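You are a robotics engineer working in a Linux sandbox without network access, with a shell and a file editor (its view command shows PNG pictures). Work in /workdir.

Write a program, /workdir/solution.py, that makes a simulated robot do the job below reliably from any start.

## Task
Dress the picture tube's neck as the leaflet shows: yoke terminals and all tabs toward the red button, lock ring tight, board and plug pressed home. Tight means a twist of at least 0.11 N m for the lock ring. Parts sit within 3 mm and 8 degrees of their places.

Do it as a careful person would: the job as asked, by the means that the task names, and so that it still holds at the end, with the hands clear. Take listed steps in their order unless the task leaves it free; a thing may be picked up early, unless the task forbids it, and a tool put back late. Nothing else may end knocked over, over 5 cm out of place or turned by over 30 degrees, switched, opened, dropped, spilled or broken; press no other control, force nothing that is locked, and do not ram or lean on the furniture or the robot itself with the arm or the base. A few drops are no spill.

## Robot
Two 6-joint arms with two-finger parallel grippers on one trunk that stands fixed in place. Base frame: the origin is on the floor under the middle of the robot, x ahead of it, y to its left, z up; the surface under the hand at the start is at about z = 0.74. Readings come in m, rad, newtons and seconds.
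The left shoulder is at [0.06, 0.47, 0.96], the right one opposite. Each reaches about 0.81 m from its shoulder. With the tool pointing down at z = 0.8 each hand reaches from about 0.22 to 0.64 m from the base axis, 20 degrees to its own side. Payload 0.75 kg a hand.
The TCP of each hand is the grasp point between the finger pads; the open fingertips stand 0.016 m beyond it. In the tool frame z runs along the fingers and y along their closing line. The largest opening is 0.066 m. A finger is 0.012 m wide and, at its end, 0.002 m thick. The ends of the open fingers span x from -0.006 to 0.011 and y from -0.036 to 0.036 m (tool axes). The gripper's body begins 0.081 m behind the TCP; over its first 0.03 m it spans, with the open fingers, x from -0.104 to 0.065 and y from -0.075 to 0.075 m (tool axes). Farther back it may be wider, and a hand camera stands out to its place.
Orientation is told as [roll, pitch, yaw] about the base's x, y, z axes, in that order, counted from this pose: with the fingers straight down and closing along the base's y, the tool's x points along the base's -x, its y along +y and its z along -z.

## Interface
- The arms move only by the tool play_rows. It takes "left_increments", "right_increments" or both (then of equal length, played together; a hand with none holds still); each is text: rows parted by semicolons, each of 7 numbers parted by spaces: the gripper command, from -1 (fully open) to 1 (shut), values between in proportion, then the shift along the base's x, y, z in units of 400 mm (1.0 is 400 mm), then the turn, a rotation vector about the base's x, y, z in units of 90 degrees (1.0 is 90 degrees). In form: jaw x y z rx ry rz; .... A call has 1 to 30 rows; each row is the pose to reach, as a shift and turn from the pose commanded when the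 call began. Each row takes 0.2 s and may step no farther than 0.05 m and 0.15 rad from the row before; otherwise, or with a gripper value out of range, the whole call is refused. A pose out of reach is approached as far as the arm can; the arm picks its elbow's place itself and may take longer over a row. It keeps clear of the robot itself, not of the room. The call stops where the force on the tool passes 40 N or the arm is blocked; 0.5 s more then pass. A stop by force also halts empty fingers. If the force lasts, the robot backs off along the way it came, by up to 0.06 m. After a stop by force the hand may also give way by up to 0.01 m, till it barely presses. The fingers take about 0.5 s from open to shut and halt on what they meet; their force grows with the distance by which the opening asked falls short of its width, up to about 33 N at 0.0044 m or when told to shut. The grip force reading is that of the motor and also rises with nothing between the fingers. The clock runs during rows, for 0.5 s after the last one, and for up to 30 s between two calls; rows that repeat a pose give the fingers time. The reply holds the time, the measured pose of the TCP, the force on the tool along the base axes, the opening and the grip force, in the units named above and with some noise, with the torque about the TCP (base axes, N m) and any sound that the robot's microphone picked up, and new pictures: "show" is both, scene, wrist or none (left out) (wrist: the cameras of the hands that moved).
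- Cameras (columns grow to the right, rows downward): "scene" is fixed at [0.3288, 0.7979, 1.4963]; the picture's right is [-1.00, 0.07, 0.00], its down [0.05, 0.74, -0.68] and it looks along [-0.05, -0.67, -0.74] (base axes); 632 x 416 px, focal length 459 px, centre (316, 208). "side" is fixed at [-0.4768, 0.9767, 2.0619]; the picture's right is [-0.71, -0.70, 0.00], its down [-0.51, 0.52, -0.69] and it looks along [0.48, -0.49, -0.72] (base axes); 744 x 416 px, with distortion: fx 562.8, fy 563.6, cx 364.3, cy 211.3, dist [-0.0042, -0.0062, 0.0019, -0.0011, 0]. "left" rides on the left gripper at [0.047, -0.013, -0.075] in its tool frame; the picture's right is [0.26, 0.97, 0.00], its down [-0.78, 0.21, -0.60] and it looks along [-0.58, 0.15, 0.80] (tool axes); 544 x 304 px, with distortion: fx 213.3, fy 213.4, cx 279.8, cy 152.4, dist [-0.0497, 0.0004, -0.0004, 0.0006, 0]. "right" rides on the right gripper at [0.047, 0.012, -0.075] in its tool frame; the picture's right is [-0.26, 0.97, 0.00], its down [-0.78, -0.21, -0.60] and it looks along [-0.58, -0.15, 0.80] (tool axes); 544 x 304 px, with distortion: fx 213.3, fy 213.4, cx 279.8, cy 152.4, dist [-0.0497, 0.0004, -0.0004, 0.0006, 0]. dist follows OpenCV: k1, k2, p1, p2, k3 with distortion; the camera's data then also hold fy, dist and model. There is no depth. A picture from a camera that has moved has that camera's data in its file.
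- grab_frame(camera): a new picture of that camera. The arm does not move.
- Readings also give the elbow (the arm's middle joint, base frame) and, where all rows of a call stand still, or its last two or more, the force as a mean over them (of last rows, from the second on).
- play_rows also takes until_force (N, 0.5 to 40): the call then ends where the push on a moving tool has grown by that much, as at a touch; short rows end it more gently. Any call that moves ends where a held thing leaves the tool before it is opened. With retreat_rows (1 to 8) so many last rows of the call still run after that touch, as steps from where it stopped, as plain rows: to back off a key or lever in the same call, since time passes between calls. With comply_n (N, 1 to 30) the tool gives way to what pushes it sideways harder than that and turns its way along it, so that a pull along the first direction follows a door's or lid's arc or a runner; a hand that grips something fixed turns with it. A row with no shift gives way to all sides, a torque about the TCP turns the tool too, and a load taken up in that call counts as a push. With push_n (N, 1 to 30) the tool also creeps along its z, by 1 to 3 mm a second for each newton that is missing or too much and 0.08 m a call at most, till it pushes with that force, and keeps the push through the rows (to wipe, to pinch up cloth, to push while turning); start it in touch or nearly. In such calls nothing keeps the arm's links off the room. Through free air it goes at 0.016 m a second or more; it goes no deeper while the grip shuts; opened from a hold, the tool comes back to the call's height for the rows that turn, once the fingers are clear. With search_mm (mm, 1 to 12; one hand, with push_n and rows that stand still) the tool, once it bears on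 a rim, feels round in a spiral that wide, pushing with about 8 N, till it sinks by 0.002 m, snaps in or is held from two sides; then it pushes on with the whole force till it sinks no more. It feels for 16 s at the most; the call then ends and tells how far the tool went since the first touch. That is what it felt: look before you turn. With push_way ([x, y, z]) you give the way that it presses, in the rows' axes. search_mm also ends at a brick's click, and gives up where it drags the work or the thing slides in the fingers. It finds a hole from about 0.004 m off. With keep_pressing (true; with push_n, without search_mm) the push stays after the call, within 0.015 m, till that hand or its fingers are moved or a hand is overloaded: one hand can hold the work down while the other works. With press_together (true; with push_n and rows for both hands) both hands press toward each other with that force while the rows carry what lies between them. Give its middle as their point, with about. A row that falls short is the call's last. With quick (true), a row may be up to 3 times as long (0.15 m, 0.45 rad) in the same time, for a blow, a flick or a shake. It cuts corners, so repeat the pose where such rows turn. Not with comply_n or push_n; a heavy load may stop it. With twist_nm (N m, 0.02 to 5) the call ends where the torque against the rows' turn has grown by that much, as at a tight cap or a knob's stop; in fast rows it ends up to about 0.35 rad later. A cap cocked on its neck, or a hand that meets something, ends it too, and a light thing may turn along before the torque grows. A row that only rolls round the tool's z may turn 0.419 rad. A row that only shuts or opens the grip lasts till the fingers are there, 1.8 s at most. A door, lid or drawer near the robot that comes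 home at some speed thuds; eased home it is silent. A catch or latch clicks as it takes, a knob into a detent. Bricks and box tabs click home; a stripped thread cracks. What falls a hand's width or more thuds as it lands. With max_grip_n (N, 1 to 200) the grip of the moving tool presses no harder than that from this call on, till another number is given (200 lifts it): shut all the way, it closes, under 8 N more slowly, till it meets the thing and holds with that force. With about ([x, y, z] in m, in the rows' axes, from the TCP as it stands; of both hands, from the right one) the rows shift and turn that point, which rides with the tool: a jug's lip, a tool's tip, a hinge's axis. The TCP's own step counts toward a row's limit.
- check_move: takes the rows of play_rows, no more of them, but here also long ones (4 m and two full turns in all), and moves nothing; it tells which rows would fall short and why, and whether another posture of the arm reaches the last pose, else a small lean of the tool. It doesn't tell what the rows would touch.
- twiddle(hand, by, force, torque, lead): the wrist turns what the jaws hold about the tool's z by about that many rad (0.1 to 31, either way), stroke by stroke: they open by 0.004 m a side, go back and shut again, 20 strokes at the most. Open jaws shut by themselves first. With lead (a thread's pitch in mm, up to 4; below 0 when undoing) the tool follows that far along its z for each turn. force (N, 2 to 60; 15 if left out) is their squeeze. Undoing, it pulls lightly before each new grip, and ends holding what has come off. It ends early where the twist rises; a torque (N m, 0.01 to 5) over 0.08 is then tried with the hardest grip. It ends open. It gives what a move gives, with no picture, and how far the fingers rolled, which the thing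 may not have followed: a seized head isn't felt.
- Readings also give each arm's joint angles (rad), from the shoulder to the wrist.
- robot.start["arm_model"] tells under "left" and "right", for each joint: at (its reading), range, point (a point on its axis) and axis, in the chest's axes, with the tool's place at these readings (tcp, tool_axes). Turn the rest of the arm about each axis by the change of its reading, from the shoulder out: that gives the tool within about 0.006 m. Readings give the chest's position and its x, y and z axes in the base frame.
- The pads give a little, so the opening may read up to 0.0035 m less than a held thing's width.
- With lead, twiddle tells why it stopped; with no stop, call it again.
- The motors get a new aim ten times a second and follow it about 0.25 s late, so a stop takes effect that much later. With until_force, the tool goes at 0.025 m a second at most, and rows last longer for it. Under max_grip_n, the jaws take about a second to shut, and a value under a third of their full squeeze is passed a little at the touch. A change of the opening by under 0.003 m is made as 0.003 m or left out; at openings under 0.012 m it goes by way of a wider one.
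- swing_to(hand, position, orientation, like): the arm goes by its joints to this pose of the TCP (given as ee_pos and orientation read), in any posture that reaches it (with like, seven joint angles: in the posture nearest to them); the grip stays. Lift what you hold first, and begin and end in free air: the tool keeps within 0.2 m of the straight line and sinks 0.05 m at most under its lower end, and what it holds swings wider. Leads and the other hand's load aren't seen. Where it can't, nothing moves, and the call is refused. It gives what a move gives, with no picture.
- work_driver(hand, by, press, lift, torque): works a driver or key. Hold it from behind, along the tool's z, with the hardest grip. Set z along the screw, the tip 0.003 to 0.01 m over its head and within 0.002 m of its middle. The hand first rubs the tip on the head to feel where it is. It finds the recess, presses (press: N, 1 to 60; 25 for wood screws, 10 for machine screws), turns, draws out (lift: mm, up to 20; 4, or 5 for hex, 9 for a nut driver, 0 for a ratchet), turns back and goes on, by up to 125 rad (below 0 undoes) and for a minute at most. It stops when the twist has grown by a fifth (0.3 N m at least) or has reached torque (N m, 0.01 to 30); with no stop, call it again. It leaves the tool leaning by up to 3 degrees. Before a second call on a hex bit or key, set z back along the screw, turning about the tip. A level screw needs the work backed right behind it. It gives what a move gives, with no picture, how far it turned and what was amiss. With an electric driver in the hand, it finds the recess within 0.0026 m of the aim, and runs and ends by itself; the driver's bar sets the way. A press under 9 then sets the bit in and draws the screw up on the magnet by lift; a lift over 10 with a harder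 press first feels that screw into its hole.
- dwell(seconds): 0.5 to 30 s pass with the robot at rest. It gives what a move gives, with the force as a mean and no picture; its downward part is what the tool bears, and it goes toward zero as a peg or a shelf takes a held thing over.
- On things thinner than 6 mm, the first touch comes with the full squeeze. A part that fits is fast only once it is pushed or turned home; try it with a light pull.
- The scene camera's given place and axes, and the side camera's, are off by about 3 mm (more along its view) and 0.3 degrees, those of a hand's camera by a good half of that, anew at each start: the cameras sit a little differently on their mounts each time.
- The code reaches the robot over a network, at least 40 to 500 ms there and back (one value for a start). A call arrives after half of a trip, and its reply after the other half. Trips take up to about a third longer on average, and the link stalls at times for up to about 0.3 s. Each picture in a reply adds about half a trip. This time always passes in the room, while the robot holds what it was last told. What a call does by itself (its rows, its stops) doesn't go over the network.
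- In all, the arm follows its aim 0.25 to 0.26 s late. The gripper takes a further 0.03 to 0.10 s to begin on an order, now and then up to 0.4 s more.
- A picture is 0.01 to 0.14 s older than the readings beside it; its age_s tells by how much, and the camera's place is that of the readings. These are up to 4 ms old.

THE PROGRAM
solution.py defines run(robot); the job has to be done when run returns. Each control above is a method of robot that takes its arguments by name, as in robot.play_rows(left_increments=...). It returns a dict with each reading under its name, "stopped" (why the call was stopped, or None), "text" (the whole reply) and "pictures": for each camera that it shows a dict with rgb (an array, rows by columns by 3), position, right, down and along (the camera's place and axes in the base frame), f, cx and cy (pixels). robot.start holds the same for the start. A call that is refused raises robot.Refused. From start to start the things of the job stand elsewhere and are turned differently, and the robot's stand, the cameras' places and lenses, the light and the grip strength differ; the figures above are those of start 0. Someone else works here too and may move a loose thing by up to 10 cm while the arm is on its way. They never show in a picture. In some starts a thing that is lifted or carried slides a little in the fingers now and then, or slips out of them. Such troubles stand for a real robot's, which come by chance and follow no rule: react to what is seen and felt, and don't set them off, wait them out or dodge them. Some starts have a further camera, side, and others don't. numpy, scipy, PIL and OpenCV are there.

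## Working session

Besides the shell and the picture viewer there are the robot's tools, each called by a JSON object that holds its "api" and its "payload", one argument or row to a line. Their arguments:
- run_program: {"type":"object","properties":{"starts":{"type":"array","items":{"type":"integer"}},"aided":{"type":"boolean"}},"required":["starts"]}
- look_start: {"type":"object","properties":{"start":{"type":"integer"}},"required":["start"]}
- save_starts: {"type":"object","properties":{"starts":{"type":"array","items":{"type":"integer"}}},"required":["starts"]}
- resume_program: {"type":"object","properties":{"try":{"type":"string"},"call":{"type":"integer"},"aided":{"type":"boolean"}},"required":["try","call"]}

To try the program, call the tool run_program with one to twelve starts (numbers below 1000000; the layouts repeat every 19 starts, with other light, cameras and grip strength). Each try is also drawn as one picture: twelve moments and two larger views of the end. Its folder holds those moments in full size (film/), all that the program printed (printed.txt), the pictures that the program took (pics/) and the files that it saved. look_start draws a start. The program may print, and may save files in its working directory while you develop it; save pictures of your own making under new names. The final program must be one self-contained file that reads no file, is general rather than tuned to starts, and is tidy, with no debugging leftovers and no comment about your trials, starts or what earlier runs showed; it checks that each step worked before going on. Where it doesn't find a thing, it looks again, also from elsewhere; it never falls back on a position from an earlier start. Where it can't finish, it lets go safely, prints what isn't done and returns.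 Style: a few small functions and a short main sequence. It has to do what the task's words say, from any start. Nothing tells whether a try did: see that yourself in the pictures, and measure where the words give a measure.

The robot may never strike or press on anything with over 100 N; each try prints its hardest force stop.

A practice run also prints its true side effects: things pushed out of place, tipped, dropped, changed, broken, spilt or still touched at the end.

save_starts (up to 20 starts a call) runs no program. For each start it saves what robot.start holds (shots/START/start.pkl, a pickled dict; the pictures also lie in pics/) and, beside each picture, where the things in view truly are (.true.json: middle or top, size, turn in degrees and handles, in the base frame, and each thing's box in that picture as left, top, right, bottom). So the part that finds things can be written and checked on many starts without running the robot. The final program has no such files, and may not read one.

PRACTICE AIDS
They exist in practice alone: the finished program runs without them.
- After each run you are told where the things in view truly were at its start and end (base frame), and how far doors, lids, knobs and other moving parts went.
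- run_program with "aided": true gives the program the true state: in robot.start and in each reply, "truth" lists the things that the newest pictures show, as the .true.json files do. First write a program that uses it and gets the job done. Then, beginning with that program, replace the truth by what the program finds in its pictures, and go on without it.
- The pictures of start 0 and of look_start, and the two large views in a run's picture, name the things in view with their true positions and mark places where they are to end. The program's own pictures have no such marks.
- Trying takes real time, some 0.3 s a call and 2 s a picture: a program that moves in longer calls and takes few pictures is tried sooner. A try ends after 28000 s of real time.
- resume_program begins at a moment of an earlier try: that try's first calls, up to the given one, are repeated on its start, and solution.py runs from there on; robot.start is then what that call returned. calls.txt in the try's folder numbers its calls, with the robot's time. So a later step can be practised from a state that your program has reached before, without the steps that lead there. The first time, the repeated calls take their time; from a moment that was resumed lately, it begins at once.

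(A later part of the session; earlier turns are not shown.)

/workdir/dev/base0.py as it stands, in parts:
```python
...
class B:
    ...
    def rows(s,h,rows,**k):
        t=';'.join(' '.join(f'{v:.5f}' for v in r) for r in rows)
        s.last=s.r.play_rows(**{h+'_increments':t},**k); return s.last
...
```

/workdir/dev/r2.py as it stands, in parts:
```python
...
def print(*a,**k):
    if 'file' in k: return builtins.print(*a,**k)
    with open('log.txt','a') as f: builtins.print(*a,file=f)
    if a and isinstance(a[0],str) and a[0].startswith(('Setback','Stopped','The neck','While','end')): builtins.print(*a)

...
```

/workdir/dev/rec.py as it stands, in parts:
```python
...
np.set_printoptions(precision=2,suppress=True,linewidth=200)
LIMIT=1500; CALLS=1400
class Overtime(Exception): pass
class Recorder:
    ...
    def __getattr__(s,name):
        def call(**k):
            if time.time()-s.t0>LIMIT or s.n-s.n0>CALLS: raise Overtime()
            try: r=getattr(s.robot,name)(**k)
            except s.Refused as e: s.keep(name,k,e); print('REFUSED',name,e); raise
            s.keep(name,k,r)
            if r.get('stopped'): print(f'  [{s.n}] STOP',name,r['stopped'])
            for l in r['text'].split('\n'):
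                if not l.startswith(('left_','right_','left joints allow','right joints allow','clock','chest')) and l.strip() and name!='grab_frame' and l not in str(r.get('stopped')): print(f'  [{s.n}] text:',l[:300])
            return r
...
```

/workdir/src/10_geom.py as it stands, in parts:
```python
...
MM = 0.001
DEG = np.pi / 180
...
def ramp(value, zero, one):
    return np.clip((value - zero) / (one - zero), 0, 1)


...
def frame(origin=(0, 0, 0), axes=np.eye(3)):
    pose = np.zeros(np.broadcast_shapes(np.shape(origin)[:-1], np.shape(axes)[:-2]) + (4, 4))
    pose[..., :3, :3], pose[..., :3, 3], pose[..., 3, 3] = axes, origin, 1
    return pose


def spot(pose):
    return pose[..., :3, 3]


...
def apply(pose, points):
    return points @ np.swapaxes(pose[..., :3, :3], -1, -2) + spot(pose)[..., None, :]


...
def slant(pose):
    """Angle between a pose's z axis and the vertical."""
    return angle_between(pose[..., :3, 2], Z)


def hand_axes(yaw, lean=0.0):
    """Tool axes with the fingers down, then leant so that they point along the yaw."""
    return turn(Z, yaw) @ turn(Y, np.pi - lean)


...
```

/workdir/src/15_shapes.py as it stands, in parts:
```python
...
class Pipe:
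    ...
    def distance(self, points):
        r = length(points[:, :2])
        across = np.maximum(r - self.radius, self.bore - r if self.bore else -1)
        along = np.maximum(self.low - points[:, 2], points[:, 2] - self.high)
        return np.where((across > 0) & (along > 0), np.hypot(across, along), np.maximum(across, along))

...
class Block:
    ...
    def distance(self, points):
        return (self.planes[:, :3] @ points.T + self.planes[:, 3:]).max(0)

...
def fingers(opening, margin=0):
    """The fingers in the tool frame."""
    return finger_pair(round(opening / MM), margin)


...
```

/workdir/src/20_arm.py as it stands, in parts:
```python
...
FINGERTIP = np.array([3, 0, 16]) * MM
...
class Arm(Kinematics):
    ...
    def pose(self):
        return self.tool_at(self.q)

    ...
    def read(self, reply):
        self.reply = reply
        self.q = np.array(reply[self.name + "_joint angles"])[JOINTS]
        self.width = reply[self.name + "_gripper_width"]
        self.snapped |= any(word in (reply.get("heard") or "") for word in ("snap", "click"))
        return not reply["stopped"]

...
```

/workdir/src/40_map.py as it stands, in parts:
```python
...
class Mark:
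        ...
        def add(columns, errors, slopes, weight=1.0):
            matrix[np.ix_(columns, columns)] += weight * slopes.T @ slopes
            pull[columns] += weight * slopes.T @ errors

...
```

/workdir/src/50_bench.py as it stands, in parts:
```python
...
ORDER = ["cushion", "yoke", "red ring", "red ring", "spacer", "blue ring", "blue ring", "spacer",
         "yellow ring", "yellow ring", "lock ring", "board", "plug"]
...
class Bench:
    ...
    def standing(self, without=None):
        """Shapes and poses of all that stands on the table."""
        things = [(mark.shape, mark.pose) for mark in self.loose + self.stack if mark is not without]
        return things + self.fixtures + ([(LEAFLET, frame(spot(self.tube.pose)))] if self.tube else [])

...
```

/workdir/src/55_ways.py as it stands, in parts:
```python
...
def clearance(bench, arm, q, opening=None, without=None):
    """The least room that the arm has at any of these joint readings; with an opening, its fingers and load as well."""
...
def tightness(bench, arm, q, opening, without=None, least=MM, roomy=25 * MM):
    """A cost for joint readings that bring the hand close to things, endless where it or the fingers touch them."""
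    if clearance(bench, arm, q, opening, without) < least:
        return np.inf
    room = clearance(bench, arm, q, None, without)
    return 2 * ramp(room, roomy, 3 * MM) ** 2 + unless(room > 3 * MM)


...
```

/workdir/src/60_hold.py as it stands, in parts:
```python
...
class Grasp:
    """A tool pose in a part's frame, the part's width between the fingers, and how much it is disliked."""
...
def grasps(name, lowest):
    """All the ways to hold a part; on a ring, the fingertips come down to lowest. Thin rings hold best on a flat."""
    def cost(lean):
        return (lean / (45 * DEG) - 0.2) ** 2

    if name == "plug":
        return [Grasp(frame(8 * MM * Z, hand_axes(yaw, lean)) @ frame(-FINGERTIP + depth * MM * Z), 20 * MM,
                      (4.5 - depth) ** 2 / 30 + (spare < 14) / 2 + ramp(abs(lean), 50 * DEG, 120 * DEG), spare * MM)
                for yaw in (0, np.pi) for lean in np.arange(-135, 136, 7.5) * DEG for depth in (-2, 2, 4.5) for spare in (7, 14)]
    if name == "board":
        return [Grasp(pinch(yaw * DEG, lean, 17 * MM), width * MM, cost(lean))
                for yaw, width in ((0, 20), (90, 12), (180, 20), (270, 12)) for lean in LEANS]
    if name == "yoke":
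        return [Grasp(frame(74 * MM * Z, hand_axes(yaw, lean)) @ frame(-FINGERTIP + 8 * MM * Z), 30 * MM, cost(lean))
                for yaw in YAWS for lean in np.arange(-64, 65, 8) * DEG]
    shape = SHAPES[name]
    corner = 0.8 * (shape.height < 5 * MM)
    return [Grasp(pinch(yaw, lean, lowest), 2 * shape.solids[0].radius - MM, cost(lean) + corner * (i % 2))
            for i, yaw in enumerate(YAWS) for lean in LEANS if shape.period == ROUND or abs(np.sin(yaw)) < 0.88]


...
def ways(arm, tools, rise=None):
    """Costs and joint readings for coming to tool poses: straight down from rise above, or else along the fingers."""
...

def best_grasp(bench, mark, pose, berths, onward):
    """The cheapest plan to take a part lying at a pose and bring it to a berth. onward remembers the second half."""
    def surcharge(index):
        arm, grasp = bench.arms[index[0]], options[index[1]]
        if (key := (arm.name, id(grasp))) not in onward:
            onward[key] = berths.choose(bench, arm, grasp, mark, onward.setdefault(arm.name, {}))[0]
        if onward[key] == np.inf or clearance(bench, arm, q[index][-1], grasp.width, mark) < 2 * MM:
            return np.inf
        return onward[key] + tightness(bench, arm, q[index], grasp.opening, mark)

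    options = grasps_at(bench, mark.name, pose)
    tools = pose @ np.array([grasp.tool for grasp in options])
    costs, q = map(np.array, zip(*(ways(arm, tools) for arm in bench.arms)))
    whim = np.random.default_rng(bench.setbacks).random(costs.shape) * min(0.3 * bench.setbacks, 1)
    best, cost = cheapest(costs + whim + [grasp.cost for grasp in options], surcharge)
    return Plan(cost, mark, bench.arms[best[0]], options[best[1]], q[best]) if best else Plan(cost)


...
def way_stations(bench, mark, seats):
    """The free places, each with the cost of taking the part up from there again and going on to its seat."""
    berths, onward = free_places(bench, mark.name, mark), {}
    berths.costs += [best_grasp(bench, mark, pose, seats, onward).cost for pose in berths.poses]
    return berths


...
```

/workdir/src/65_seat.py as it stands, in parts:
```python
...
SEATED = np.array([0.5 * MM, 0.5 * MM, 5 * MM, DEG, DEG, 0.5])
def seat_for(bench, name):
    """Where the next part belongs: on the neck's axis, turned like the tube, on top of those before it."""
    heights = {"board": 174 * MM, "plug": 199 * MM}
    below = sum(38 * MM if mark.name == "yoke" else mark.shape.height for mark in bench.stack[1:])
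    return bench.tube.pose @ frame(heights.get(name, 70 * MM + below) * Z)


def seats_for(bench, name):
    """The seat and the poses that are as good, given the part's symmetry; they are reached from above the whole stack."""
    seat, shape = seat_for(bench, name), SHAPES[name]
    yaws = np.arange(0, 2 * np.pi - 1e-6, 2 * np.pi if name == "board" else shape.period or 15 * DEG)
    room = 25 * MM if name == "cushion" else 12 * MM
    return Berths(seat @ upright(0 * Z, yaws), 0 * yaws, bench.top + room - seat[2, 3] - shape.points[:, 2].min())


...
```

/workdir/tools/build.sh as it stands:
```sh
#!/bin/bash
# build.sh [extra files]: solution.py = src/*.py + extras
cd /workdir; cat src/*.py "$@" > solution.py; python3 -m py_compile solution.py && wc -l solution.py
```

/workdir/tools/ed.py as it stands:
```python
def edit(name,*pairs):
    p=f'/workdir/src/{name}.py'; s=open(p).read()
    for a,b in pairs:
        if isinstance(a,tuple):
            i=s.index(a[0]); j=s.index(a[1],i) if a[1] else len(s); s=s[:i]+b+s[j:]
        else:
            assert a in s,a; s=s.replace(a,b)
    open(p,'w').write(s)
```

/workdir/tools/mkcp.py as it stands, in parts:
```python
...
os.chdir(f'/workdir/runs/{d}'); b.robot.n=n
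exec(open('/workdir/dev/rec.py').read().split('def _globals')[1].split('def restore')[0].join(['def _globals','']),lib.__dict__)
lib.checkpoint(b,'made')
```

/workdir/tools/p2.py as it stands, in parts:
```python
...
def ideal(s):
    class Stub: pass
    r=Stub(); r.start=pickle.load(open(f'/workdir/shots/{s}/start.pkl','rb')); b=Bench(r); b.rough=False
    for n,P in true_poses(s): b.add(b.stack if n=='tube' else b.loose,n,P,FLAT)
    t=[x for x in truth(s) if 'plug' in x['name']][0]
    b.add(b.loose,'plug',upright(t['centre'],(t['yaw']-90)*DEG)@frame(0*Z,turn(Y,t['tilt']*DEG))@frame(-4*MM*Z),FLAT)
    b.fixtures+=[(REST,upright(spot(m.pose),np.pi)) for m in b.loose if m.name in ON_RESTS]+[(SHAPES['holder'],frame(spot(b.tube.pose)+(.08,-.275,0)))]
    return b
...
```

View /workdir/v/a.png

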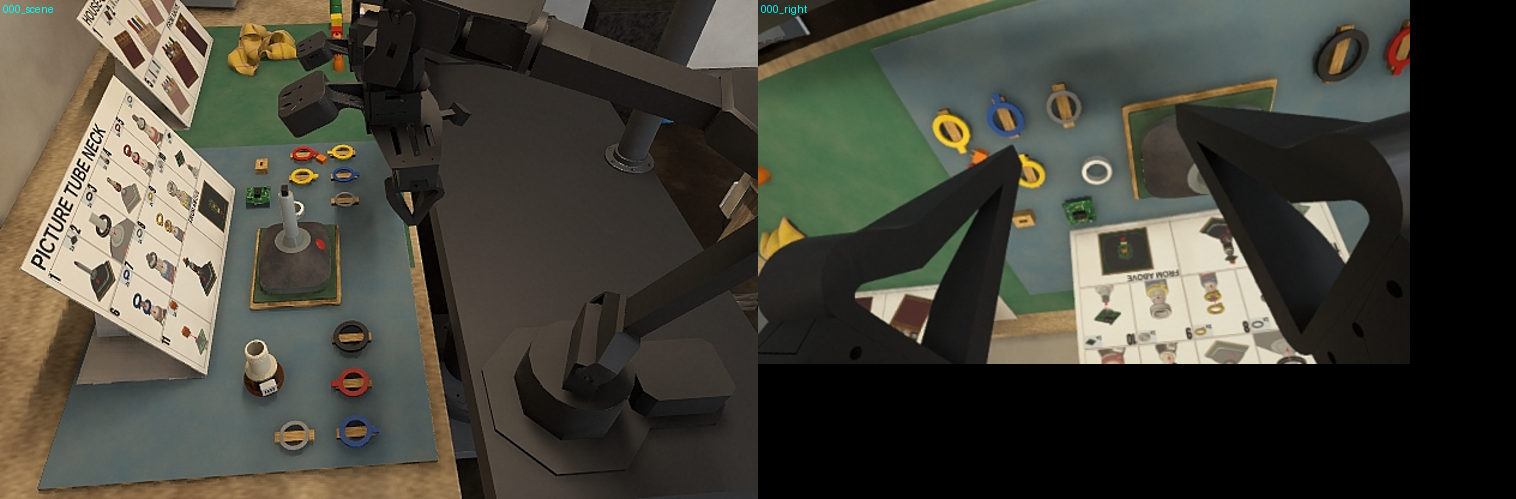

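```bash
cd /workdir/tools; cat /tmp/pa.txt | tail -1; cat > p3.py <<'E'
from p2 import *
for s in map(int,sys.argv[1:]):
    b=ideal(s)
    for name in ORDER[:-1]:
        b.loose.remove([m for m in b.loose if m.name==name][0]); b.add(b.stack,name,seat_for(b,name),SEATED)
    m=b.loose[0]; rows=[]
    for yaw in (0,np.pi):
      for lean in np.arange(-135,136,15)*DEG:
        for depth in (-3,-2,0,2,4.5):
          for z in (4,8,12):
            tool=m.pose@frame(z*MM*Z,hand_axes(yaw,lean))@frame(-FINGERTIP+depth*MM*Z)
            if slant(tool)<130*DEG: continue
            c=[min(min(sh.distance(p,apply(tool@frame(-k*MM*Z),fingers(w*MM).points)).min() for k in (0,5,12)) for sh,p in b.standing(m)) for w in (20,25,27)]
            rows.append((min(c[:2])*1e3,np.array(c)*1e3,round(yaw),round(lean/DEG),depth,z,round(180-slant(tool)/DEG),[ways(a,tool)[0].round(1) for a in b.arms]))
    print('layout',s)
    for dep in (-3,-2,0,2,4.5):
        for r in sorted([r for r in rows if r[4]==dep],key=lambda r:-r[0])[:3]: print(*r[1:])
E
python3 p3.py 0 18
```

```text
start 16: | plug 0.1 r lean 60 0s
layout 0
[4.36 3.22 2.95] 3 -45 -3 12 45 [np.float64(inf), np.float64(inf)]
[4.36 3.22 2.95] 0 45 -3 12 45 [np.float64(inf), np.float64(inf)]
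[3.31 2.6  2.26] 0 60 -3 12 30 [np.float64(inf), np.float64(0.5)]
[3.84 2.69 2.24] 3 -45 -2 12 45 [np.float64(inf), np.float64(inf)]
[3.84 2.69 2.24] 0 45 -2 12 45 [np.float64(inf), np.float64(inf)]
[2.94 1.91 1.73] 3 -60 -2 12 30 [np.float64(inf), np.float64(inf)]
[2.79 1.54 0.97] 0 45 0 12 45 [np.float64(inf), np.float64(inf)]
[2.79 1.54 0.97] 3 -45 0 12 45 [np.float64(inf), np.float64(inf)]
[2.1  0.8  0.12] 3 -135 0 4 45 [np.float64(inf), np.float64(inf)]
[ 2.16  0.45 -0.29] 3 -75 2 12 15 [np.float64(inf), np.float64(inf)]
[ 2.16  0.45 -0.29] 0 75 2 12 15 [np.float64(inf), np.float64(0.0)]
[ 1.93  0.44 -0.25] 3 -105 2 8 15 [np.float64(inf), np.float64(inf)]
[ 2.    0.33 -0.34] 3 -45 4.5 12 45 [np.float64(inf), np.float64(inf)]
[ 2.    0.33 -0.34] 0 45 4.5 12 45 [np.float64(inf), np.float64(inf)]
[ 1.2   0.26 -0.49] 0 45 4.5 8 45 [np.float64(inf), np.float64(inf)]
layout 18
[13.9  12.67 11.75] 0 105 -3 12 8 [np.float64(inf), np.float64(0.0)]
[13.49 12.47 12.07] 3 -105 -3 12 8 [np.float64(inf), np.float64(0.0)]
[10.91 10.89 10.7 ] 0 105 -3 8 8 [np.float64(inf), np.float64(0.0)]
[13.77 12.72 11.81] 0 105 -2 12 8 [np.float64(inf), np.float64(0.0)]
[13.36 12.35 11.94] 3 -105 -2 12 8 [np.float64(inf), np.float64(0.0)]
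[11.42 10.7  10.3 ] 0 120 -2 12 7 [np.float64(inf), np.float64(0.0)]
[13.06 12.5  11.92] 0 105 0 12 8 [np.float64(inf), np.float64(0.0)]
[13.03 12.09 11.68] 3 -105 0 12 8 [np.float64(inf), np.float64(0.0)]
[10.68 10.37  9.96] 0 120 0 12 7 [np.float64(inf), np.float64(0.0)]
[11.21 11.21 11.21] 0 105 2 12 8 [np.float64(inf), np.float64(0.0)]
[11.34 11.05 11.05] 3 -105 2 12 8 [np.float64(inf), np.float64(0.0)]
[11.03  8.95  8.04] 3 -90 2 8 23 [np.float64(inf), np.float64(0.0)]
[10.64  9.63  9.22] 0 105 4.5 12 8 [np.float64(inf), np.float64(0.0)]
[10.14  9.12  8.44] 3 -90 4.5 8 23 [np.float64(inf), np.float64(0.0)]
[9.82 8.86 8.86] 3 -105 4.5 12 8 [np.float64(inf), np.float64(0.0)]
```

```bash
cd /workdir; tail -1 /tmp/pa.txt; cat > /tmp/e.py <<'E'
exec(open('tools/ed.py').read())
edit('60_hold',
 (('    if name == "plug":\n        return [Grasp(','    if name == "board":'),'''    if name == "plug":
        return [Grasp(frame(level * MM * Z, hand_axes(yaw, lean)) @ frame(-FINGERTIP + depth * MM * Z), 20 * MM,
                      (4.5 - depth) ** 2 / 30 + (spare < 14) / 2 + (level > 8) / 2 + ramp(abs(lean), 50 * DEG, 120 * DEG),
                      spare * MM)
                for yaw in (0, np.pi) for lean in np.arange(-135, 136, 7.5) * DEG for depth in (-2, 2, 4.5)
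                for level, spare in ((8, 14), (8, 7), (12, 6))]
'''),
 ('''        if onward[key] == np.inf or clearance(bench, arm, q[index][-1], grasp.width, mark) < 2 * MM:
            return np.inf
        return onward[key] + tightness(bench, arm, q[index], grasp.opening, mark)

    options = grasps_at''','''        return onward[key] + tightness(bench, arm, q[index], grasp.opening, mark, least - MM) if onward[key] < np.inf else np.inf

    least = max(2 - bench.setbacks / 2, 0) * MM
    options = grasps_at'''),
 ('''        arm, grasp = bench.arms[index[0]], options[index[1]]
        if (key :=''','''        arm, grasp = bench.arms[index[0]], options[index[1]]
        if clearance(bench, arm, q[index][-1], grasp.width, mark) < least:
            return np.inf
        if (key :='''))
E
python3 /tmp/e.py; cd tools; (timeout 300 python3 p2.py 0 > /tmp/pa.txt 2>&1 &) ; timeout 300 python3 -m cProfile -s cumtime p2.py 18 | head -30 | cut -c1-180; cat /tmp/pa.txt
```

```text
start 18: | cushion 2.3 l lean 40 13s | plug 2.9 r lean 105 50s
start 18: | cushion 2.3 l lean 40 13s | plug 2.9 r lean 105 62s
         21492539 function calls (21465363 primitive calls) in 79.549 seconds

   Ordered by: cumulative time

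   ncalls  tottime  percall  cumtime  percall filename:lineno(function)
    420/1    0.008    0.000   79.552   79.552 {built-in method builtins.exec}
        1    0.001    0.001   79.552   79.552 p2.py:1(<module>)
       13    0.000    0.000   78.885    6.068 65_seat.py:138(plan_for)
       70    0.019    0.000   77.878    1.113 60_hold.py:107(best_grasp)
   818/70    0.188    0.000   77.203    1.103 55_ways.py:103(cheapest)
    13579    0.114    0.000   77.043    0.006 60_hold.py:109(surcharge)
    15709   12.706    0.001   75.905    0.005 55_ways.py:14(clearance)
        2    0.004    0.002   63.819   31.909 60_hold.py:143(way_stations)
   225580    1.189    0.000   32.698    0.000 15_shapes.py:100(distance)
   862012    5.233    0.000   26.129    0.000 10_geom.py:33(length)
  2016385   23.471    0.000   23.471    0.000 {method 'reduce' of 'numpy.ufunc' objects}
   864678    0.511    0.000   20.912    0.000 {method 'sum' of 'numpy.ndarray' objects}
   864678    0.330    0.000   20.401    0.000 _methods.py:49(_sum)
     1244    0.032    0.000   18.071    0.015 55_ways.py:119(tightness)
   267702    7.010    0.000   13.393    0.000 15_shapes.py:36(distance)
207379/197532    0.094    0.000    8.960    0.000 {built-in method builtins.min}
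      748    0.020    0.000    8.722    0.012 60_hold.py:91(choose)
       30    0.000    0.000    7.924    0.264 65_seat.py:143(<genexpr>)
     3551    0.018    0.000    7.798    0.002 60_hold.py:93(surcharge)
   286906    5.178    0.000    6.532    0.000 15_shapes.py:77(distance)
    31420    0.575    0.000    6.155    0.000 20_arm.py:37(links)
   200138    0.240    0.000    5.313    0.000 10_geom.py:57(turn)
   256860    4.552    0.000    5.295    0.000 10_geom.py:75(apply)
    15709    0.061    0.000    4.678    0.000 20_arm.py:70(tool_at)
start 0: | red ring 1.0 r lean 8 FERRY 9s | yellow ring 0.0 r lean 8 FERRY 13s | board 1.2 l lean 40 0s | plug 2.7 r lean 68 FERRY 12s
```

```bash
cd /workdir/tools; cat > p4.py <<'E'
from p2 import *
b=ideal(int(sys.argv[1]))
for name in ORDER[:-1]:
    b.loose.remove([m for m in b.loose if m.name==name][0]); b.add(b.stack,name,seat_for(b,name),SEATED)
m=b.loose[0]; seats=seats_for(b,'plug'); t=time.time()
be=way_stations(b,m,seats); print(time.time()-t)
for p,c in zip(be.poses.reshape(-1,12,4,4),be.costs.reshape(-1,12)): print(spot(p[0]),c)
f=best_grasp(b,m,m.pose,be,{}); print(f.cost,f.grasp and f.grasp.cost,f.q)
E
python3 p4.py 18
```

```text
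56.91528677940369
[0.24 0.   0.75] [1.05 2.36  inf  inf  inf 1.93 0.83 1.93  inf  inf  inf 2.36]
[ 0.24 -0.06  0.75] [0.94 2.36  inf  inf  inf 0.93 0.51 1.93  inf  inf  inf 2.23]
[0.24 0.06 0.75] [0.94 2.23  inf  inf  inf 1.93 0.51 0.93  inf  inf  inf 2.36]
[ 0.36 -0.16  0.75] [0.04 0.3  0.37 0.04 0.04 0.04 0.05 0.27 0.63 0.36 0.38 0.25]
2.4454162321497277 1.1011904761904763 [[ 0.74  0.12  2.36 -0.01  0.67  1.9 ]
 [ 0.74  0.19  2.37 -0.02  0.58  1.9 ]
 [ 0.74  0.27  2.38 -0.02  0.5   1.9 ]]
```

```bash
cd /workdir; cat > /tmp/e.py <<'E'
exec(open('tools/ed.py').read())
edit('60_hold',
 ("def best_grasp(bench, mark, pose, berths, onward):","def best_grasp(bench, mark, pose, berths, onward, tries=600):"),
 ("[grasp.cost for grasp in options], surcharge)","[grasp.cost for grasp in options], surcharge, tries)"),
 ("best_grasp(bench, mark, pose, seats, onward).cost for pose in berths.poses","best_grasp(bench, mark, pose, seats, onward, 100).cost for pose in berths.poses"))
E
python3 /tmp/e.py; sed -i 's/^LIMIT=1500; CALLS=1400/LIMIT=3000; CALLS=1500/' dev/rec.py
python3 - <<'E'
s=open('/workdir/dev/rec.py').read()
s=s.replace("            try: r=getattr(s.robot,name)(**k)\n","            t=time.time()\n            try: r=getattr(s.robot,name)(**k); r['wall']=time.time()-t\n")
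open('/workdir/dev/rec.py','w').write(s)
E
tools/build.sh dev/rec.py dev/r2.py; (sleep 300; top -b -n 1 | head -20 > /tmp/top1.txt) > /dev/null 2>&1 &
```

```text
2045 solution.py
```

{"api": "run_program", "payload": {
  "starts": [0,5,6,10,12,14],
  "aided": true
}}

```text
start 0: the program ran to its end; ended at 2340 s after 1048 calls; force stops 1, the hardest at 40 N; side effects: none; picture: runs/047_start0/film.png
truly, at the start (base frame, m): rubber cushion middle [0.335, 0.31, 0.759], turned -90.0 degrees; deflection yoke middle [0.467, 0.372, 0.791], turned -158.0 degrees; magnet ring middle [0.415, -0.16, 0.758], turned -90.0 degrees; magnet ring middle [0.34, 0.39, 0.758], turned 90.0 degrees; spacer ring middle [0.42, 0.465, 0.757], turned -90.0 degrees; magnet ring middle [0.33, -0.085, 0.758], turned -90.0 degrees; magnet ring middle [0.33, 0.465, 0.758], turned -90.0 degrees; spacer ring middle [0.335, -0.01, 0.757], turned -90.0 degrees; magnet ring middle [0.34, -0.16, 0.758], turned 90.0 degrees; magnet ring middle [0.415, -0.085, 0.758], turned -90.0 degrees; lock ring middle [0.436, 0.011, 0.754], turned -136.0 degrees; neck board middle [0.505, -0.03, 0.76], turned -90.0 degrees; spark gap plug middle [0.378, -0.146, 0.754], turned 138.0 degrees; picture tube middle [0.425, 0.15, 0.841], turned -90.0 degrees; tube job board middle [0.49, 0.15, 0.752], turned -90.0 degrees; tube leaflet middle [0.651, 0.15, 0.881], turned -90.0 degrees
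truly, at the end (base frame, m): rubber cushion middle [0.425, 0.151, 0.821], turned 103.0 degrees; deflection yoke middle [0.422, 0.151, 0.867], turned -92.0 degrees; magnet ring middle [0.42, 0.151, 0.868], turned -90.0 degrees; magnet ring middle [0.419, 0.15, 0.864], turned -89.0 degrees; spacer ring middle [0.425, 0.151, 0.871], turned 89.0 degrees; magnet ring middle [0.419, 0.151, 0.879], turned -91.0 degrees; magnet ring middle [0.419, 0.151, 0.875], turned -91.0 degrees; spacer ring middle [0.425, 0.151, 0.882], turned 103.0 degrees; magnet ring middle [0.419, 0.151, 0.89], turned -93.0 degrees; magnet ring middle [0.419, 0.151, 0.886], turned -93.0 degrees; lock ring middle [0.425, 0.15, 0.898], turned 32.0 degrees; neck board middle [0.425, 0.15, 0.935], turned -91.0 degrees; spark gap plug middle [0.425, 0.15, 0.952], turned 89.0 degrees; pocket torch middle [0.335, -0.535, 0.787], turned -86.0 degrees; valve carton middle [0.265, -0.535, 0.778], turned -86.0 degrees
Setback: the cushion is not seen in the fingers.
Setback: the left arm was stopped: stopped in row 3 (left hand): the force on the tool passed its limit at 40 N (the readings are from after the stop); the commanded pose is now the measured one.
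Setback: the cushion is not seen in the fingers.
Setback: the lock ring is not seen in the fingers.
Setback: no way is found to bring the plug to the neck.
Setback: no way is found to bring the plug to the neck.
Setback: no way is found to bring the plug to the neck.
Setback: the plug is not where it was.
Setback: the plug does not go on.
The neck is dressed.
end cpu 522 clock 2339 calls 1048 wall 2104

start 5: the program ran to its end; ended at 1044 s after 583 calls; force stops 0; side effects: pt lock is still touched; picture: runs/047_start5/film.png
truly, at the start (base frame, m): rubber cushion middle [0.285, 0.16, 0.759], turned -90.0 degrees; deflection yoke middle [0.378, 0.228, 0.791], turned -142.0 degrees; magnet ring middle [0.365, -0.31, 0.758], turned -90.0 degrees; magnet ring middle [0.29, 0.24, 0.758], turned 90.0 degrees; spacer ring middle [0.37, 0.315, 0.757], turned -90.0 degrees; magnet ring middle [0.28, -0.235, 0.758], turned -90.0 degrees; magnet ring middle [0.28, 0.315, 0.758], turned -90.0 degrees; spacer ring middle [0.285, -0.16, 0.757], turned -90.0 degrees; magnet ring middle [0.29, -0.31, 0.758], turned 90.0 degrees; magnet ring middle [0.365, -0.235, 0.758], turned -90.0 degrees; lock ring middle [0.257, -0.042, 0.754], turned -116.0 degrees; neck board middle [0.434, -0.176, 0.76], turned 104.0 degrees; spark gap plug middle [0.341, -0.388, 0.746], turned -11.0 degrees; picture tube middle [0.375, 0.0, 0.841], turned -90.0 degrees; tube job board middle [0.44, 0.0, 0.752], turned -90.0 degrees; tube leaflet middle [0.601, 0.0, 0.881], turned -90.0 degrees
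truly, at the end (base frame, m): rubber cushion middle [0.373, 0.0, 0.821], turned 105.0 degrees; deflection yoke middle [0.372, -0.001, 0.867], turned -90.0 degrees; magnet ring middle [0.37, 0.0, 0.864], turned -90.0 degrees; magnet ring middle [0.37, 0.0, 0.868], turned -90.0 degrees; spacer ring middle [0.375, -0.001, 0.882], turned 1.0 degrees; magnet ring middle [0.37, -0.001, 0.875], turned -89.0 degrees; magnet ring middle [0.37, -0.001, 0.879], turned -89.0 degrees; spacer ring middle [0.375, -0.001, 0.871], turned 91.0 degrees; magnet ring middle [0.368, -0.001, 0.889], turned -90.0 degrees; magnet ring middle [0.37, -0.001, 0.885], turned -89.0 degrees; lock ring middle [0.294, -0.495, 1.095], turned 75.0 degrees; neck board middle [0.434, -0.176, 0.76], turned 104.0 degrees; spark gap plug middle [0.341, -0.388, 0.746], turned -11.0 degrees; pocket torch middle [0.285, -0.685, 0.787], turned -86.0 degrees; valve carton middle [0.215, -0.685, 0.778], turned -86.0 degrees
Setback: the yoke is not where it was.
Setback: the spacer is not seen to sit right.
Setback: no way is found to bring the spacer to the neck.
Setback: no way is found to bring the spacer to the neck.
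Setback: the lock ring cannot be set down as it is held.
Setback: the lock ring cannot be set down as it is held.
Setback: the lock ring cannot be set down as it is held.
Setback: the lock ring cannot be set down as it is held.
Setback: the lock ring cannot be set down as it is held.
Setback: the lock ring cannot be set down as it is held.
Setback: the lock ring cannot be set down as it is held.
Setback: the lock ring cannot be set down as it is held.
Setback: the lock ring cannot be set down as it is held.
Setback: the lock ring cannot be set down as it is held.
Stopped: the lock ring could not be fitted. Not done: lock ring, board, plug.
While standing clear: the lock ring cannot be set down as it is held.
end cpu 220 clock 766 calls 583 wall 989

start 6: the program ran to its end; ended at 1077 s after 568 calls; force stops 0; side effects: pt lock is still touched; picture: runs/047_start6/film.png
truly, at the start (base frame, m): rubber cushion middle [0.285, 0.16, 0.759], turned -90.0 degrees; deflection yoke middle [0.446, 0.374, 0.789], turned 120.0 degrees; magnet ring middle [0.365, -0.31, 0.758], turned -90.0 degrees; magnet ring middle [0.29, 0.24, 0.758], turned 90.0 degrees; spacer ring middle [0.37, 0.315, 0.757], turned -90.0 degrees; magnet ring middle [0.28, -0.235, 0.758], turned -90.0 degrees; magnet ring middle [0.28, 0.315, 0.758], turned -90.0 degrees; spacer ring middle [0.285, -0.16, 0.757], turned -90.0 degrees; magnet ring middle [0.29, -0.31, 0.758], turned 90.0 degrees; magnet ring middle [0.365, -0.235, 0.758], turned -90.0 degrees; lock ring middle [0.253, -0.019, 0.754], turned -53.0 degrees; neck board middle [0.458, -0.21, 0.76], turned 41.0 degrees; spark gap plug middle [0.423, -0.344, 0.754], turned -179.0 degrees; picture tube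 middle [0.375, 0.0, 0.841], turned -90.0 degrees; tube job board middle [0.44, 0.0, 0.752], turned -90.0 degrees; tube leaflet middle [0.601, 0.0, 0.881], turned -90.0 degrees
truly, at the end (base frame, m): rubber cushion middle [0.375, -0.001, 0.821], turned -45.0 degrees; deflection yoke middle [0.373, 0.0, 0.867], turned -89.0 degrees; magnet ring middle [0.371, -0.001, 0.864], turned -89.0 degrees; magnet ring middle [0.371, 0.0, 0.868], turned -89.0 degrees; spacer ring middle [0.376, 0.0, 0.882], turned 30.0 degrees; magnet ring middle [0.37, 0.0, 0.875], turned -90.0 degrees; magnet ring middle [0.37, 0.0, 0.879], turned -90.0 degrees; spacer ring middle [0.376, 0.0, 0.871], turned 90.0 degrees; magnet ring middle [0.37, 0.0, 0.885], turned -89.0 degrees; magnet ring middle [0.371, 0.0, 0.889], turned -91.0 degrees; lock ring middle [0.294, 0.49, 1.095], turned 133.0 degrees; neck board middle [0.458, -0.21, 0.76], turned 41.0 degrees; spark gap plug middle [0.423, -0.344, 0.754], turned -179.0 degrees; pocket torch middle [0.285, -0.685, 0.787], turned -86.0 degrees; valve carton middle [0.215, -0.685, 0.778], turned -86.0 degrees
Setback: the lock ring cannot be set down as it is held.
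Setback: the lock ring cannot be set down as it is held.
Setback: the lock ring cannot be set down as it is held.
Setback: the lock ring cannot be set down as it is held.
Setback: the lock ring cannot be set down as it is held.
Setback: the lock ring cannot be set down as it is held.
Setback: the lock ring cannot be set down as it is held.
Setback: the lock ring cannot be set down as it is held.
Setback: the lock ring cannot be set down as it is held.
Setback: the lock ring cannot be set down as it is held.
Stopped: the lock ring could not be fitted. Not done: lock ring, board, plug.
While standing clear: the lock ring cannot be set down as it is held.
end cpu 188 clock 1077 calls 568 wall 973

start 10: the program ran to its end; ended at 681 s after 345 calls; force stops 1, the hardest at 45 N; side effects: none; picture: runs/047_start10/film.png
truly, at the start (base frame, m): rubber cushion middle [0.285, 0.16, 0.759], turned -90.0 degrees; deflection yoke middle [0.375, 0.221, 0.791], turned 67.0 degrees; magnet ring middle [0.365, -0.31, 0.758], turned -90.0 degrees; magnet ring middle [0.29, 0.24, 0.758], turned 90.0 degrees; spacer ring middle [0.37, 0.315, 0.757], turned -90.0 degrees; magnet ring middle [0.28, -0.235, 0.758], turned -90.0 degrees; magnet ring middle [0.28, 0.315, 0.758], turned -90.0 degrees; spacer ring middle [0.285, -0.16, 0.757], turned -90.0 degrees; magnet ring middle [0.29, -0.31, 0.758], turned 90.0 degrees; magnet ring middle [0.365, -0.235, 0.758], turned -90.0 degrees; lock ring middle [0.261, -0.033, 0.754], turned 171.0 degrees; neck board middle [0.455, -0.18, 0.76], turned -90.0 degrees; spark gap plug middle [0.247, -0.367, 0.752], turned 42.0 degrees; picture tube middle [0.375, 0.0, 0.841], turned -90.0 degrees; tube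 job board middle [0.44, 0.0, 0.752], turned -90.0 degrees; tube leaflet middle [0.601, 0.0, 0.881], turned -90.0 degrees
truly, at the end (base frame, m): rubber cushion middle [0.376, -0.001, 0.821], turned 29.0 degrees; deflection yoke middle [0.43, 0.228, 0.769], turned -119.0 degrees; magnet ring middle [0.365, -0.31, 0.758], turned -90.0 degrees; magnet ring middle [0.291, 0.24, 0.758], turned 90.0 degrees; spacer ring middle [0.37, 0.315, 0.757], turned -90.0 degrees; magnet ring middle [0.28, -0.235, 0.758], turned -90.0 degrees; magnet ring middle [0.28, 0.315, 0.758], turned -90.0 degrees; spacer ring middle [0.285, -0.16, 0.757], turned -90.0 degrees; magnet ring middle [0.29, -0.31, 0.758], turned 90.0 degrees; magnet ring middle [0.365, -0.235, 0.758], turned -90.0 degrees; lock ring middle [0.261, -0.033, 0.754], turned 171.0 degrees; neck board middle [0.455, -0.18, 0.76], turned -90.0 degrees; spark gap plug middle [0.247, -0.367, 0.752], turned 42.0 degrees; pocket torch middle [0.285, -0.685, 0.787], turned -86.0 degrees; valve carton middle [0.215, -0.685, 0.778], turned -86.0 degrees
Setback: no way is found to bring the cushion to the neck.
Setback: the left arm was stopped: stopped in row 4 (left hand): the force on the tool passed its limit at 45 N (the readings are from after the stop); the commanded pose is now the measured one.
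Setback: the cushion cannot be set down as it is held.
Stopped: the yoke is nowhere to be seen. Not done: yoke, red ring, red ring, spacer, blue ring, blue ring, spacer, yellow ring, yellow ring, lock ring, board, plug.
end cpu 195 clock 630 calls 345 wall 613

start 12: the program ran to its end; ended at 1073 s after 557 calls; force stops 0; side effects: pt lock is still touched; picture: runs/047_start12/film.png
truly, at the start (base frame, m): rubber cushion middle [0.285, 0.06, 0.759], turned -90.0 degrees; deflection yoke middle [0.424, 0.104, 0.791], turned -83.0 degrees; magnet ring middle [0.365, -0.41, 0.758], turned -90.0 degrees; magnet ring middle [0.29, 0.14, 0.758], turned 90.0 degrees; spacer ring middle [0.37, 0.215, 0.757], turned -90.0 degrees; magnet ring middle [0.28, -0.335, 0.758], turned -90.0 degrees; magnet ring middle [0.28, 0.215, 0.758], turned -90.0 degrees; spacer ring middle [0.285, -0.26, 0.757], turned -90.0 degrees; magnet ring middle [0.29, -0.41, 0.758], turned 90.0 degrees; magnet ring middle [0.365, -0.335, 0.758], turned -90.0 degrees; lock ring middle [0.346, -0.238, 0.754], turned 103.0 degrees; neck board middle [0.432, -0.3, 0.76], turned 95.0 degrees; spark gap plug middle [0.25, -0.363, 0.754], turned -85.0 degrees; picture tube middle [0.375, -0.1, 0.841], turned -90.0 degrees; tube job board middle [0.44, -0.1, 0.752], turned -90.0 degrees; tube leaflet middle [0.601, -0.1, 0.881], turned -90.0 degrees
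truly, at the end (base frame, m): rubber cushion middle [0.376, -0.099, 0.821], turned -44.0 degrees; deflection yoke middle [0.373, -0.1, 0.867], turned -86.0 degrees; magnet ring middle [0.371, -0.1, 0.864], turned -86.0 degrees; magnet ring middle [0.371, -0.1, 0.868], turned -86.0 degrees; spacer ring middle [0.375, -0.101, 0.882], turned -176.0 degrees; magnet ring middle [0.37, -0.1, 0.875], turned -86.0 degrees; magnet ring middle [0.371, -0.1, 0.879], turned -87.0 degrees; spacer ring middle [0.375, -0.099, 0.871], turned 94.0 degrees; magnet ring middle [0.369, -0.101, 0.885], turned -86.0 degrees; magnet ring middle [0.37, -0.101, 0.889], turned -88.0 degrees; lock ring middle [0.293, -0.498, 1.096], turned 157.0 degrees; neck board middle [0.432, -0.3, 0.76], turned 95.0 degrees; spark gap plug middle [0.25, -0.363, 0.754], turned -85.0 degrees; pocket torch middle [0.285, -0.785, 0.787], turned -86.0 degrees; valve carton middle [0.215, -0.785, 0.778], turned -86.0 degrees
Setback: the lock ring cannot be set down as it is held.
Setback: the lock ring cannot be set down as it is held.
Setback: the lock ring cannot be set down as it is held.
Setback: the lock ring cannot be set down as it is held.
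Setback: the lock ring cannot be set down as it is held.
Setback: the lock ring cannot be set down as it is held.
Setback: the lock ring cannot be set down as it is held.
Setback: the lock ring cannot be set down as it is held.
Setback: the lock ring cannot be set down as it is held.
Setback: the lock ring cannot be set down as it is held.
Stopped: the lock ring could not be fitted. Not done: lock ring, board, plug.
While standing clear: the lock ring cannot be set down as it is held.
end cpu 188 clock 709 calls 557 wall 1057

start 14: the program ran to its end; ended at 1728 s after 934 calls; force stops 0; side effects: none; picture: runs/047_start14/film.png
truly, at the start (base frame, m): rubber cushion middle [0.335, 0.31, 0.759], turned -90.0 degrees; deflection yoke middle [0.433, 0.378, 0.791], turned 81.0 degrees; magnet ring middle [0.415, -0.16, 0.758], turned -90.0 degrees; magnet ring middle [0.34, 0.39, 0.758], turned 90.0 degrees; spacer ring middle [0.42, 0.465, 0.757], turned -90.0 degrees; magnet ring middle [0.33, -0.085, 0.758], turned -90.0 degrees; magnet ring middle [0.33, 0.465, 0.758], turned -90.0 degrees; spacer ring middle [0.335, -0.01, 0.757], turned -90.0 degrees; magnet ring middle [0.34, -0.16, 0.758], turned 90.0 degrees; magnet ring middle [0.415, -0.085, 0.758], turned -90.0 degrees; lock ring middle [0.561, -0.096, 0.754], turned 6.0 degrees; neck board middle [0.464, 0.003, 0.76], turned -169.0 degrees; spark gap plug middle [0.378, -0.221, 0.75], turned -138.0 degrees; picture tube middle [0.425, 0.15, 0.841], turned -90.0 degrees; tube job board middle [0.49, 0.15, 0.752], turned -90.0 degrees; tube leaflet middle [0.651, 0.15, 0.881], turned -90.0 degrees
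truly, at the end (base frame, m): rubber cushion middle [0.426, 0.149, 0.821], turned 148.0 degrees; deflection yoke middle [0.422, 0.15, 0.867], turned -89.0 degrees; magnet ring middle [0.419, 0.15, 0.868], turned -92.0 degrees; magnet ring middle [0.419, 0.149, 0.864], turned -86.0 degrees; spacer ring middle [0.423, 0.15, 0.882], turned 89.0 degrees; magnet ring middle [0.418, 0.15, 0.879], turned -91.0 degrees; magnet ring middle [0.419, 0.15, 0.875], turned -90.0 degrees; spacer ring middle [0.424, 0.15, 0.871], turned 104.0 degrees; magnet ring middle [0.418, 0.15, 0.89], turned -92.0 degrees; magnet ring middle [0.418, 0.151, 0.886], turned -92.0 degrees; lock ring middle [0.424, 0.15, 0.898], turned -27.0 degrees; neck board middle [0.425, 0.15, 0.935], turned -90.0 degrees; spark gap plug middle [0.425, 0.15, 0.951], turned 90.0 degrees; pocket torch middle [0.335, -0.535, 0.787], turned -86.0 degrees; valve carton middle [0.265, -0.535, 0.778], turned -86.0 degrees
Setback: the red ring is not seen to sit right.
Setback: no way is found to bring the red ring to the neck.
Setback: no way is found to bring the red ring to the neck.
The neck is dressed.
end cpu 328 clock 1728 calls 934 wall 1581
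```

```bash
cd /workdir
head -14 /tmp/top1.txt | cut -c1-100; for s in 5 6 12; do echo "--- $s"; grep -A9 'checkpoint.*lock' runs/047_start$s/log.txt | cut -c1-220; done; echo; grep -A16 'checkpoint.*lock' runs/047_start0/log.txt | cut -c1-220
```

```text
top - 07:35:57 up  7:38,  0 users,  load average: 3.70, 3.01, 1.62
Tasks: 105 total, 4 running, 101 sleep, 0 d-sleep, 0 stopped, 0 zombie
%Cpu(s): 97.6 us,  2.4 sy,  0.0 ni,  0.0 id,  0.0 wa,  0.0 hi,  0.0 si,  0.0 st 
MiB Mem :   3984.7 total,   2774.5 free,    941.6 used,    499.1 buff/cache     
MiB Swap:      0.0 total,      0.0 free,      0.0 used.   3043.2 avail Mem 

  PID USER      PR  NI    VIRT    RES    SHR S  %CPU  %MEM     TIME+ COMMAND
12832 agent     20   0  456176 152744  55044 R  68.4   3.7   1:22.34 python3.13
12852 agent     20   0  466312 162732  55088 R  68.4   4.0   1:24.93 python3.13
12836 agent     20   0  476788 172940  54876 R  44.0   4.2   1:17.48 python3.13
    1 root      10 -10   74080  19952   9888 S   4.9   0.5   1:37.45 process_a+
12856 agent     20   0    8484   5592   3332 R   4.9   0.1   0:00.01 top
    2 root      20   0       0      0      0 S   0.0   0.0   0:00.01 kthreadd
    3 root      20   0       0      0      0 S   0.0   0.0   0:00.00 pool_work+
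--- 5
== checkpoint 527 lock ring cpu 194
lock ring right cost 0.12 lean 8 True [ 1.08  0.71  1.51  0.16  0.99 -1.88] cpu 195 949.1
   mark [ 0.03 -0.03  0.45 -0.03  0.48  0.  ] True 0.87
   mark [ 0.03 -0.01 -0.01  0.01  0.01  0.  ] True 0.81
   width 0.0407 0.041 24.3 [-1.14  0.83 -0.27 -0.14 -0.27  0.38]
   grip [0.47 0.61 0.46 0.59 0.53 0.61] 35 0.5 [ 0.36  0.19 -1.73 -0.42  0.59 -0.06] 0.0407
   grip [0.3  0.23 0.22 0.25 0.27 0.07] 36 0.23 [ 0.  0.  0.  0. -0. -0.] 0.0407
Setback: the lock ring cannot be set down as it is held.
   grip [0.3  0.23 0.22 0.   0.27 0.08] 36 0.23 [ 0.  0.  0.  0. -0. -0.] 0.0407
Setback: the lock ring cannot be set down as it is held.
--- 6
== checkpoint 505 lock ring cpu 160
lock ring left cost 0.57 lean 8 True [ 1.17  0.89  1.16  0.09  1.15 -2.05] cpu 163 796.4
   mark [ 0.04 -0.25  0.46 -0.    0.35 -0.  ] True 0.92
   mark [-0.01 -0.28  0.09  0.02  0.02 -0.  ] True 0.88
   width 0.0404 0.041 33.2 [-0.05  0.42 -0.85 -0.19 -0.02 -0.01]
   grip [0.48 0.52 0.48 0.25 0.51 0.25] 35 0.48 [-2.03  0.23 -0.08 -0.14  1.78  0.15] 0.0404
   grip [0.41 0.37 0.42 0.41 0.49 0.47] 36 0.37 [ 0. -0.  0.  0. -0. -0.] 0.0404
Setback: the lock ring cannot be set down as it is held.
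   grip [0.4  0.36 0.42 0.39 0.54 0.55] 36 0.36 [ 0. -0.  0.  0. -0. -0.] 0.0404
Setback: the lock ring cannot be set down as it is held.
--- 12
== checkpoint 438 lock ring cpu 151
lock ring right cost 0.00 lean 8 True [ 0.72  0.47  1.99 -0.17  0.76  1.92] cpu 151 817.5
   mark [ 0.07 -0.13  0.04 -0.19 -0.11 -0.  ] True 0.96
   mark [ 0.04 -0.09 -0.01 -0.01 -0.02  0.  ] True 0.89
   width 0.0409 0.041 32.4 [ 0.4   0.   -0.12 -0.14  0.32  0.21]
   grip [0.57 0.58 0.56 0.58 0.57 0.53] 35 0.57 [-0.16  0.03 -0.47 -0.17  0.17  0.22] 0.0409
   grip [0.54 0.52 0.52 0.46 0.35 0.52] 36 0.52 [ 0. -0. -0.  0. -0.  0.] 0.0409
   miss [-0.82  0.6  -0.42 -0.12  0.16 -0.15] shift [ 0.09 -0.08  0.41]
   miss [ 0.07  0.63 -0.96  0.12 -0.14 -0.21] shift [0.2  0.57 0.26]
   entered [-0.13 -0.21 -7.16 -0.05 -0.19 -0.15] share 0.26 tipped 0.5 [1.8, 1.4, -2.7]

== checkpoint 539 lock ring cpu 298
lock ring left cost 0.02 lean 16 True [ 0.97  1.    0.97 -0.29  1.04  1.05] cpu 298 1194.0
  [540] text: stops so far: 1, the hardest at 40 N
  [541] text: stops so far: 1, the hardest at 40 N
  [542] text: stops so far: 1, the hardest at 40 N
  [543] text: stops so far: 1, the hardest at 40 N
   mark [ 0.07 -0.07  0.18 -0.05 -0.09  0.  ] True 0.94
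  [545] text: stops so far: 1, the hardest at 40 N
  [546] text: stops so far: 1, the hardest at 40 N
  [547] text: stops so far: 1, the hardest at 40 N
  [548] text: stops so far: 1, the hardest at 40 N
  [549] text: stops so far: 1, the hardest at 40 N
  [550] text: stops so far: 1, the hardest at 40 N
   mark [ 0.1  -0.04  0.05 -0.    0.05 -0.  ] True 0.83
  [552] text: stops so far: 1, the hardest at 40 N
  [553] text: stops so far: 1, the hardest at 40 N
  [554] text: stops so far: 1, the hardest at 40 N
```

```bash
cd /workdir; cut -c1-230 runs/047_start10/log.txt | head -70
```

```text
   found yoke 0.66 [376.44 218.38 748.  ] -20.000000000020613
   found holder 0.81 [ 454.48 -278.8   748.  ] -5.609077907268169e-16
   found board 0.63 [ 454.5  -184.31  748.  ] 1.1353645067897607e-16
   found cushion 0.63 [290.   160.21 756.  ] -5.82605023851772e-15
   found spacer 0.61 [ 283.99 -161.18  756.  ] 1.6128466144272548e-15
   found plug 0.56 [ 252.27 -379.15  754.  ] 120.02367022755395
   found lock ring 0.5 [261.52 -34.09 748.  ] 1.6128466144272548e-15
   found spacer 0.49 [375.35 313.23 756.  ] 7.442130335833146e-16
   turned board 0.51 79.99999999995995
   turned board 0.58 79.99999999995998
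   turned plug 0.64 179.99999999994264
   examined plug [ 242.11 -365.91  751.54] slant 106 [np.float64(0.68), np.float64(0.95), np.float64(0.78)]
survey cpu 68 [] [376.03  -2.77 748.06]
== checkpoint 65 cushion cpu 68
   direct inf ferry inf 4 73.38416781
Setback: no way is found to bring the cushion to the neck.
   examined cushion [287.17 158.32 756.7 ] slant 0 [np.float64(0.53), np.float64(0.8), np.float64(0.65)]
   direct inf ferry 3.183269607730396 4 87.126759249
cushion left cost 3.18 lean 0 False [ 0.94  0.5   1.94 -0.04  0.72  0.94] cpu 87 171.6
   mark [-0.07  0.07 -0.07  0.02  0.04  0.  ] True 0.72
   mark [-0.03  0.08 -0.61 -0.26  0.07  0.  ] True 0.73
   width 0.0484 0.055 1.3 [-0.35 -1.02 -0.1   0.22 -0.17  0.4 ]
   cushion [0.67] [ 0.   -1.17  0.    0.   -0.    0.  ]
  [98] STOP play_rows stopped in row 4 (left hand): the force on the tool passed its limit at 45 N (the readings are from after the stop); the commanded pose is now the measured one
  [98] text: stops so far: 1, the hardest at 45 N
Setback: the left arm was stopped: stopped in row 4 (left hand): the force on the tool passed its limit at 45 N (the readings are from after the stop); the commanded pose is now the measured one.
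  [99] text: stops so far: 1, the hardest at 45 N
  [100] text: stops so far: 1, the hardest at 45 N
  [102] text: stops so far: 1, the hardest at 45 N
  [103] text: stops so far: 1, the hardest at 45 N
  [104] text: stops so far: 1, the hardest at 45 N
  [105] text: stops so far: 1, the hardest at 45 N
  [106] text: stops so far: 1, the hardest at 45 N
  [107] text: stops so far: 1, the hardest at 45 N
  [108] text: stops so far: 1, the hardest at 45 N
  [109] text: stops so far: 1, the hardest at 45 N
  [110] text: stops so far: 1, the hardest at 45 N
  [111] text: stops so far: 1, the hardest at 45 N
  [112] text: stops so far: 1, the hardest at 45 N
  [113] text: stops so far: 1, the hardest at 45 N
   lost cushion 0.0
  [115] text: stops so far: 1, the hardest at 45 N
   lost yoke 0.07869833058969998
   found cushion 0.39 [452.59 310.35 756.  ] -2.7757964266034163e-15
  [117] text: stops so far: 1, the hardest at 45 N
Setback: the cushion cannot be set down as it is held.
  [119] text: stops so far: 1, the hardest at 45 N
  [121] text: stops so far: 1, the hardest at 45 N
  [123] text: stops so far: 1, the hardest at 45 N
   examined cushion [466.76 320.57 750.06] slant 0 [np.float64(0.78), np.float64(0.91), np.float64(0.89)]
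cushion left cost 0.57 lean 40 True [ 0.1   0.84  1.47  0.56  1.33 -2.43] cpu 102 274.3
  [125] text: stops so far: 1, the hardest at 45 N
  [126] text: stops so far: 1, the hardest at 45 N
  [127] text: stops so far: 1, the hardest at 45 N
   mark [ 0.08 -0.13  0.14 -0.1  -0.3   0.  ] True 0.68
  [129] text: stops so far: 1, the hardest at 45 N
  [130] text: stops so far: 1, the hardest at 45 N
  [131] text: stops so far: 1, the hardest at 45 N
  [132] text: stops so far: 1, the hardest at 45 N
  [133] text: stops so far: 1, the hardest at 45 N
   mark [-0.45 -0.09 -1.57 -0.06 -0.07 -0.  ] True 0.62
  [135] text: stops so far: 1, the hardest at 45 N
  [136] text: stops so far: 1, the hardest at 45 N
  [137] text: stops so far: 1, the hardest at 45 N
  [138] text: stops so far: 1, the hardest at 45 N
  [139] text: stops so far: 1, the hardest at 45 N
  [140] text: stops so far: 1, the hardest at 45 N
  [141] text: stops so far: 1, the hardest at 45 N
  [142] text: stops so far: 1, the hardest at 45 N
  [143] text: stops so far: 1, the hardest at 45 N
```

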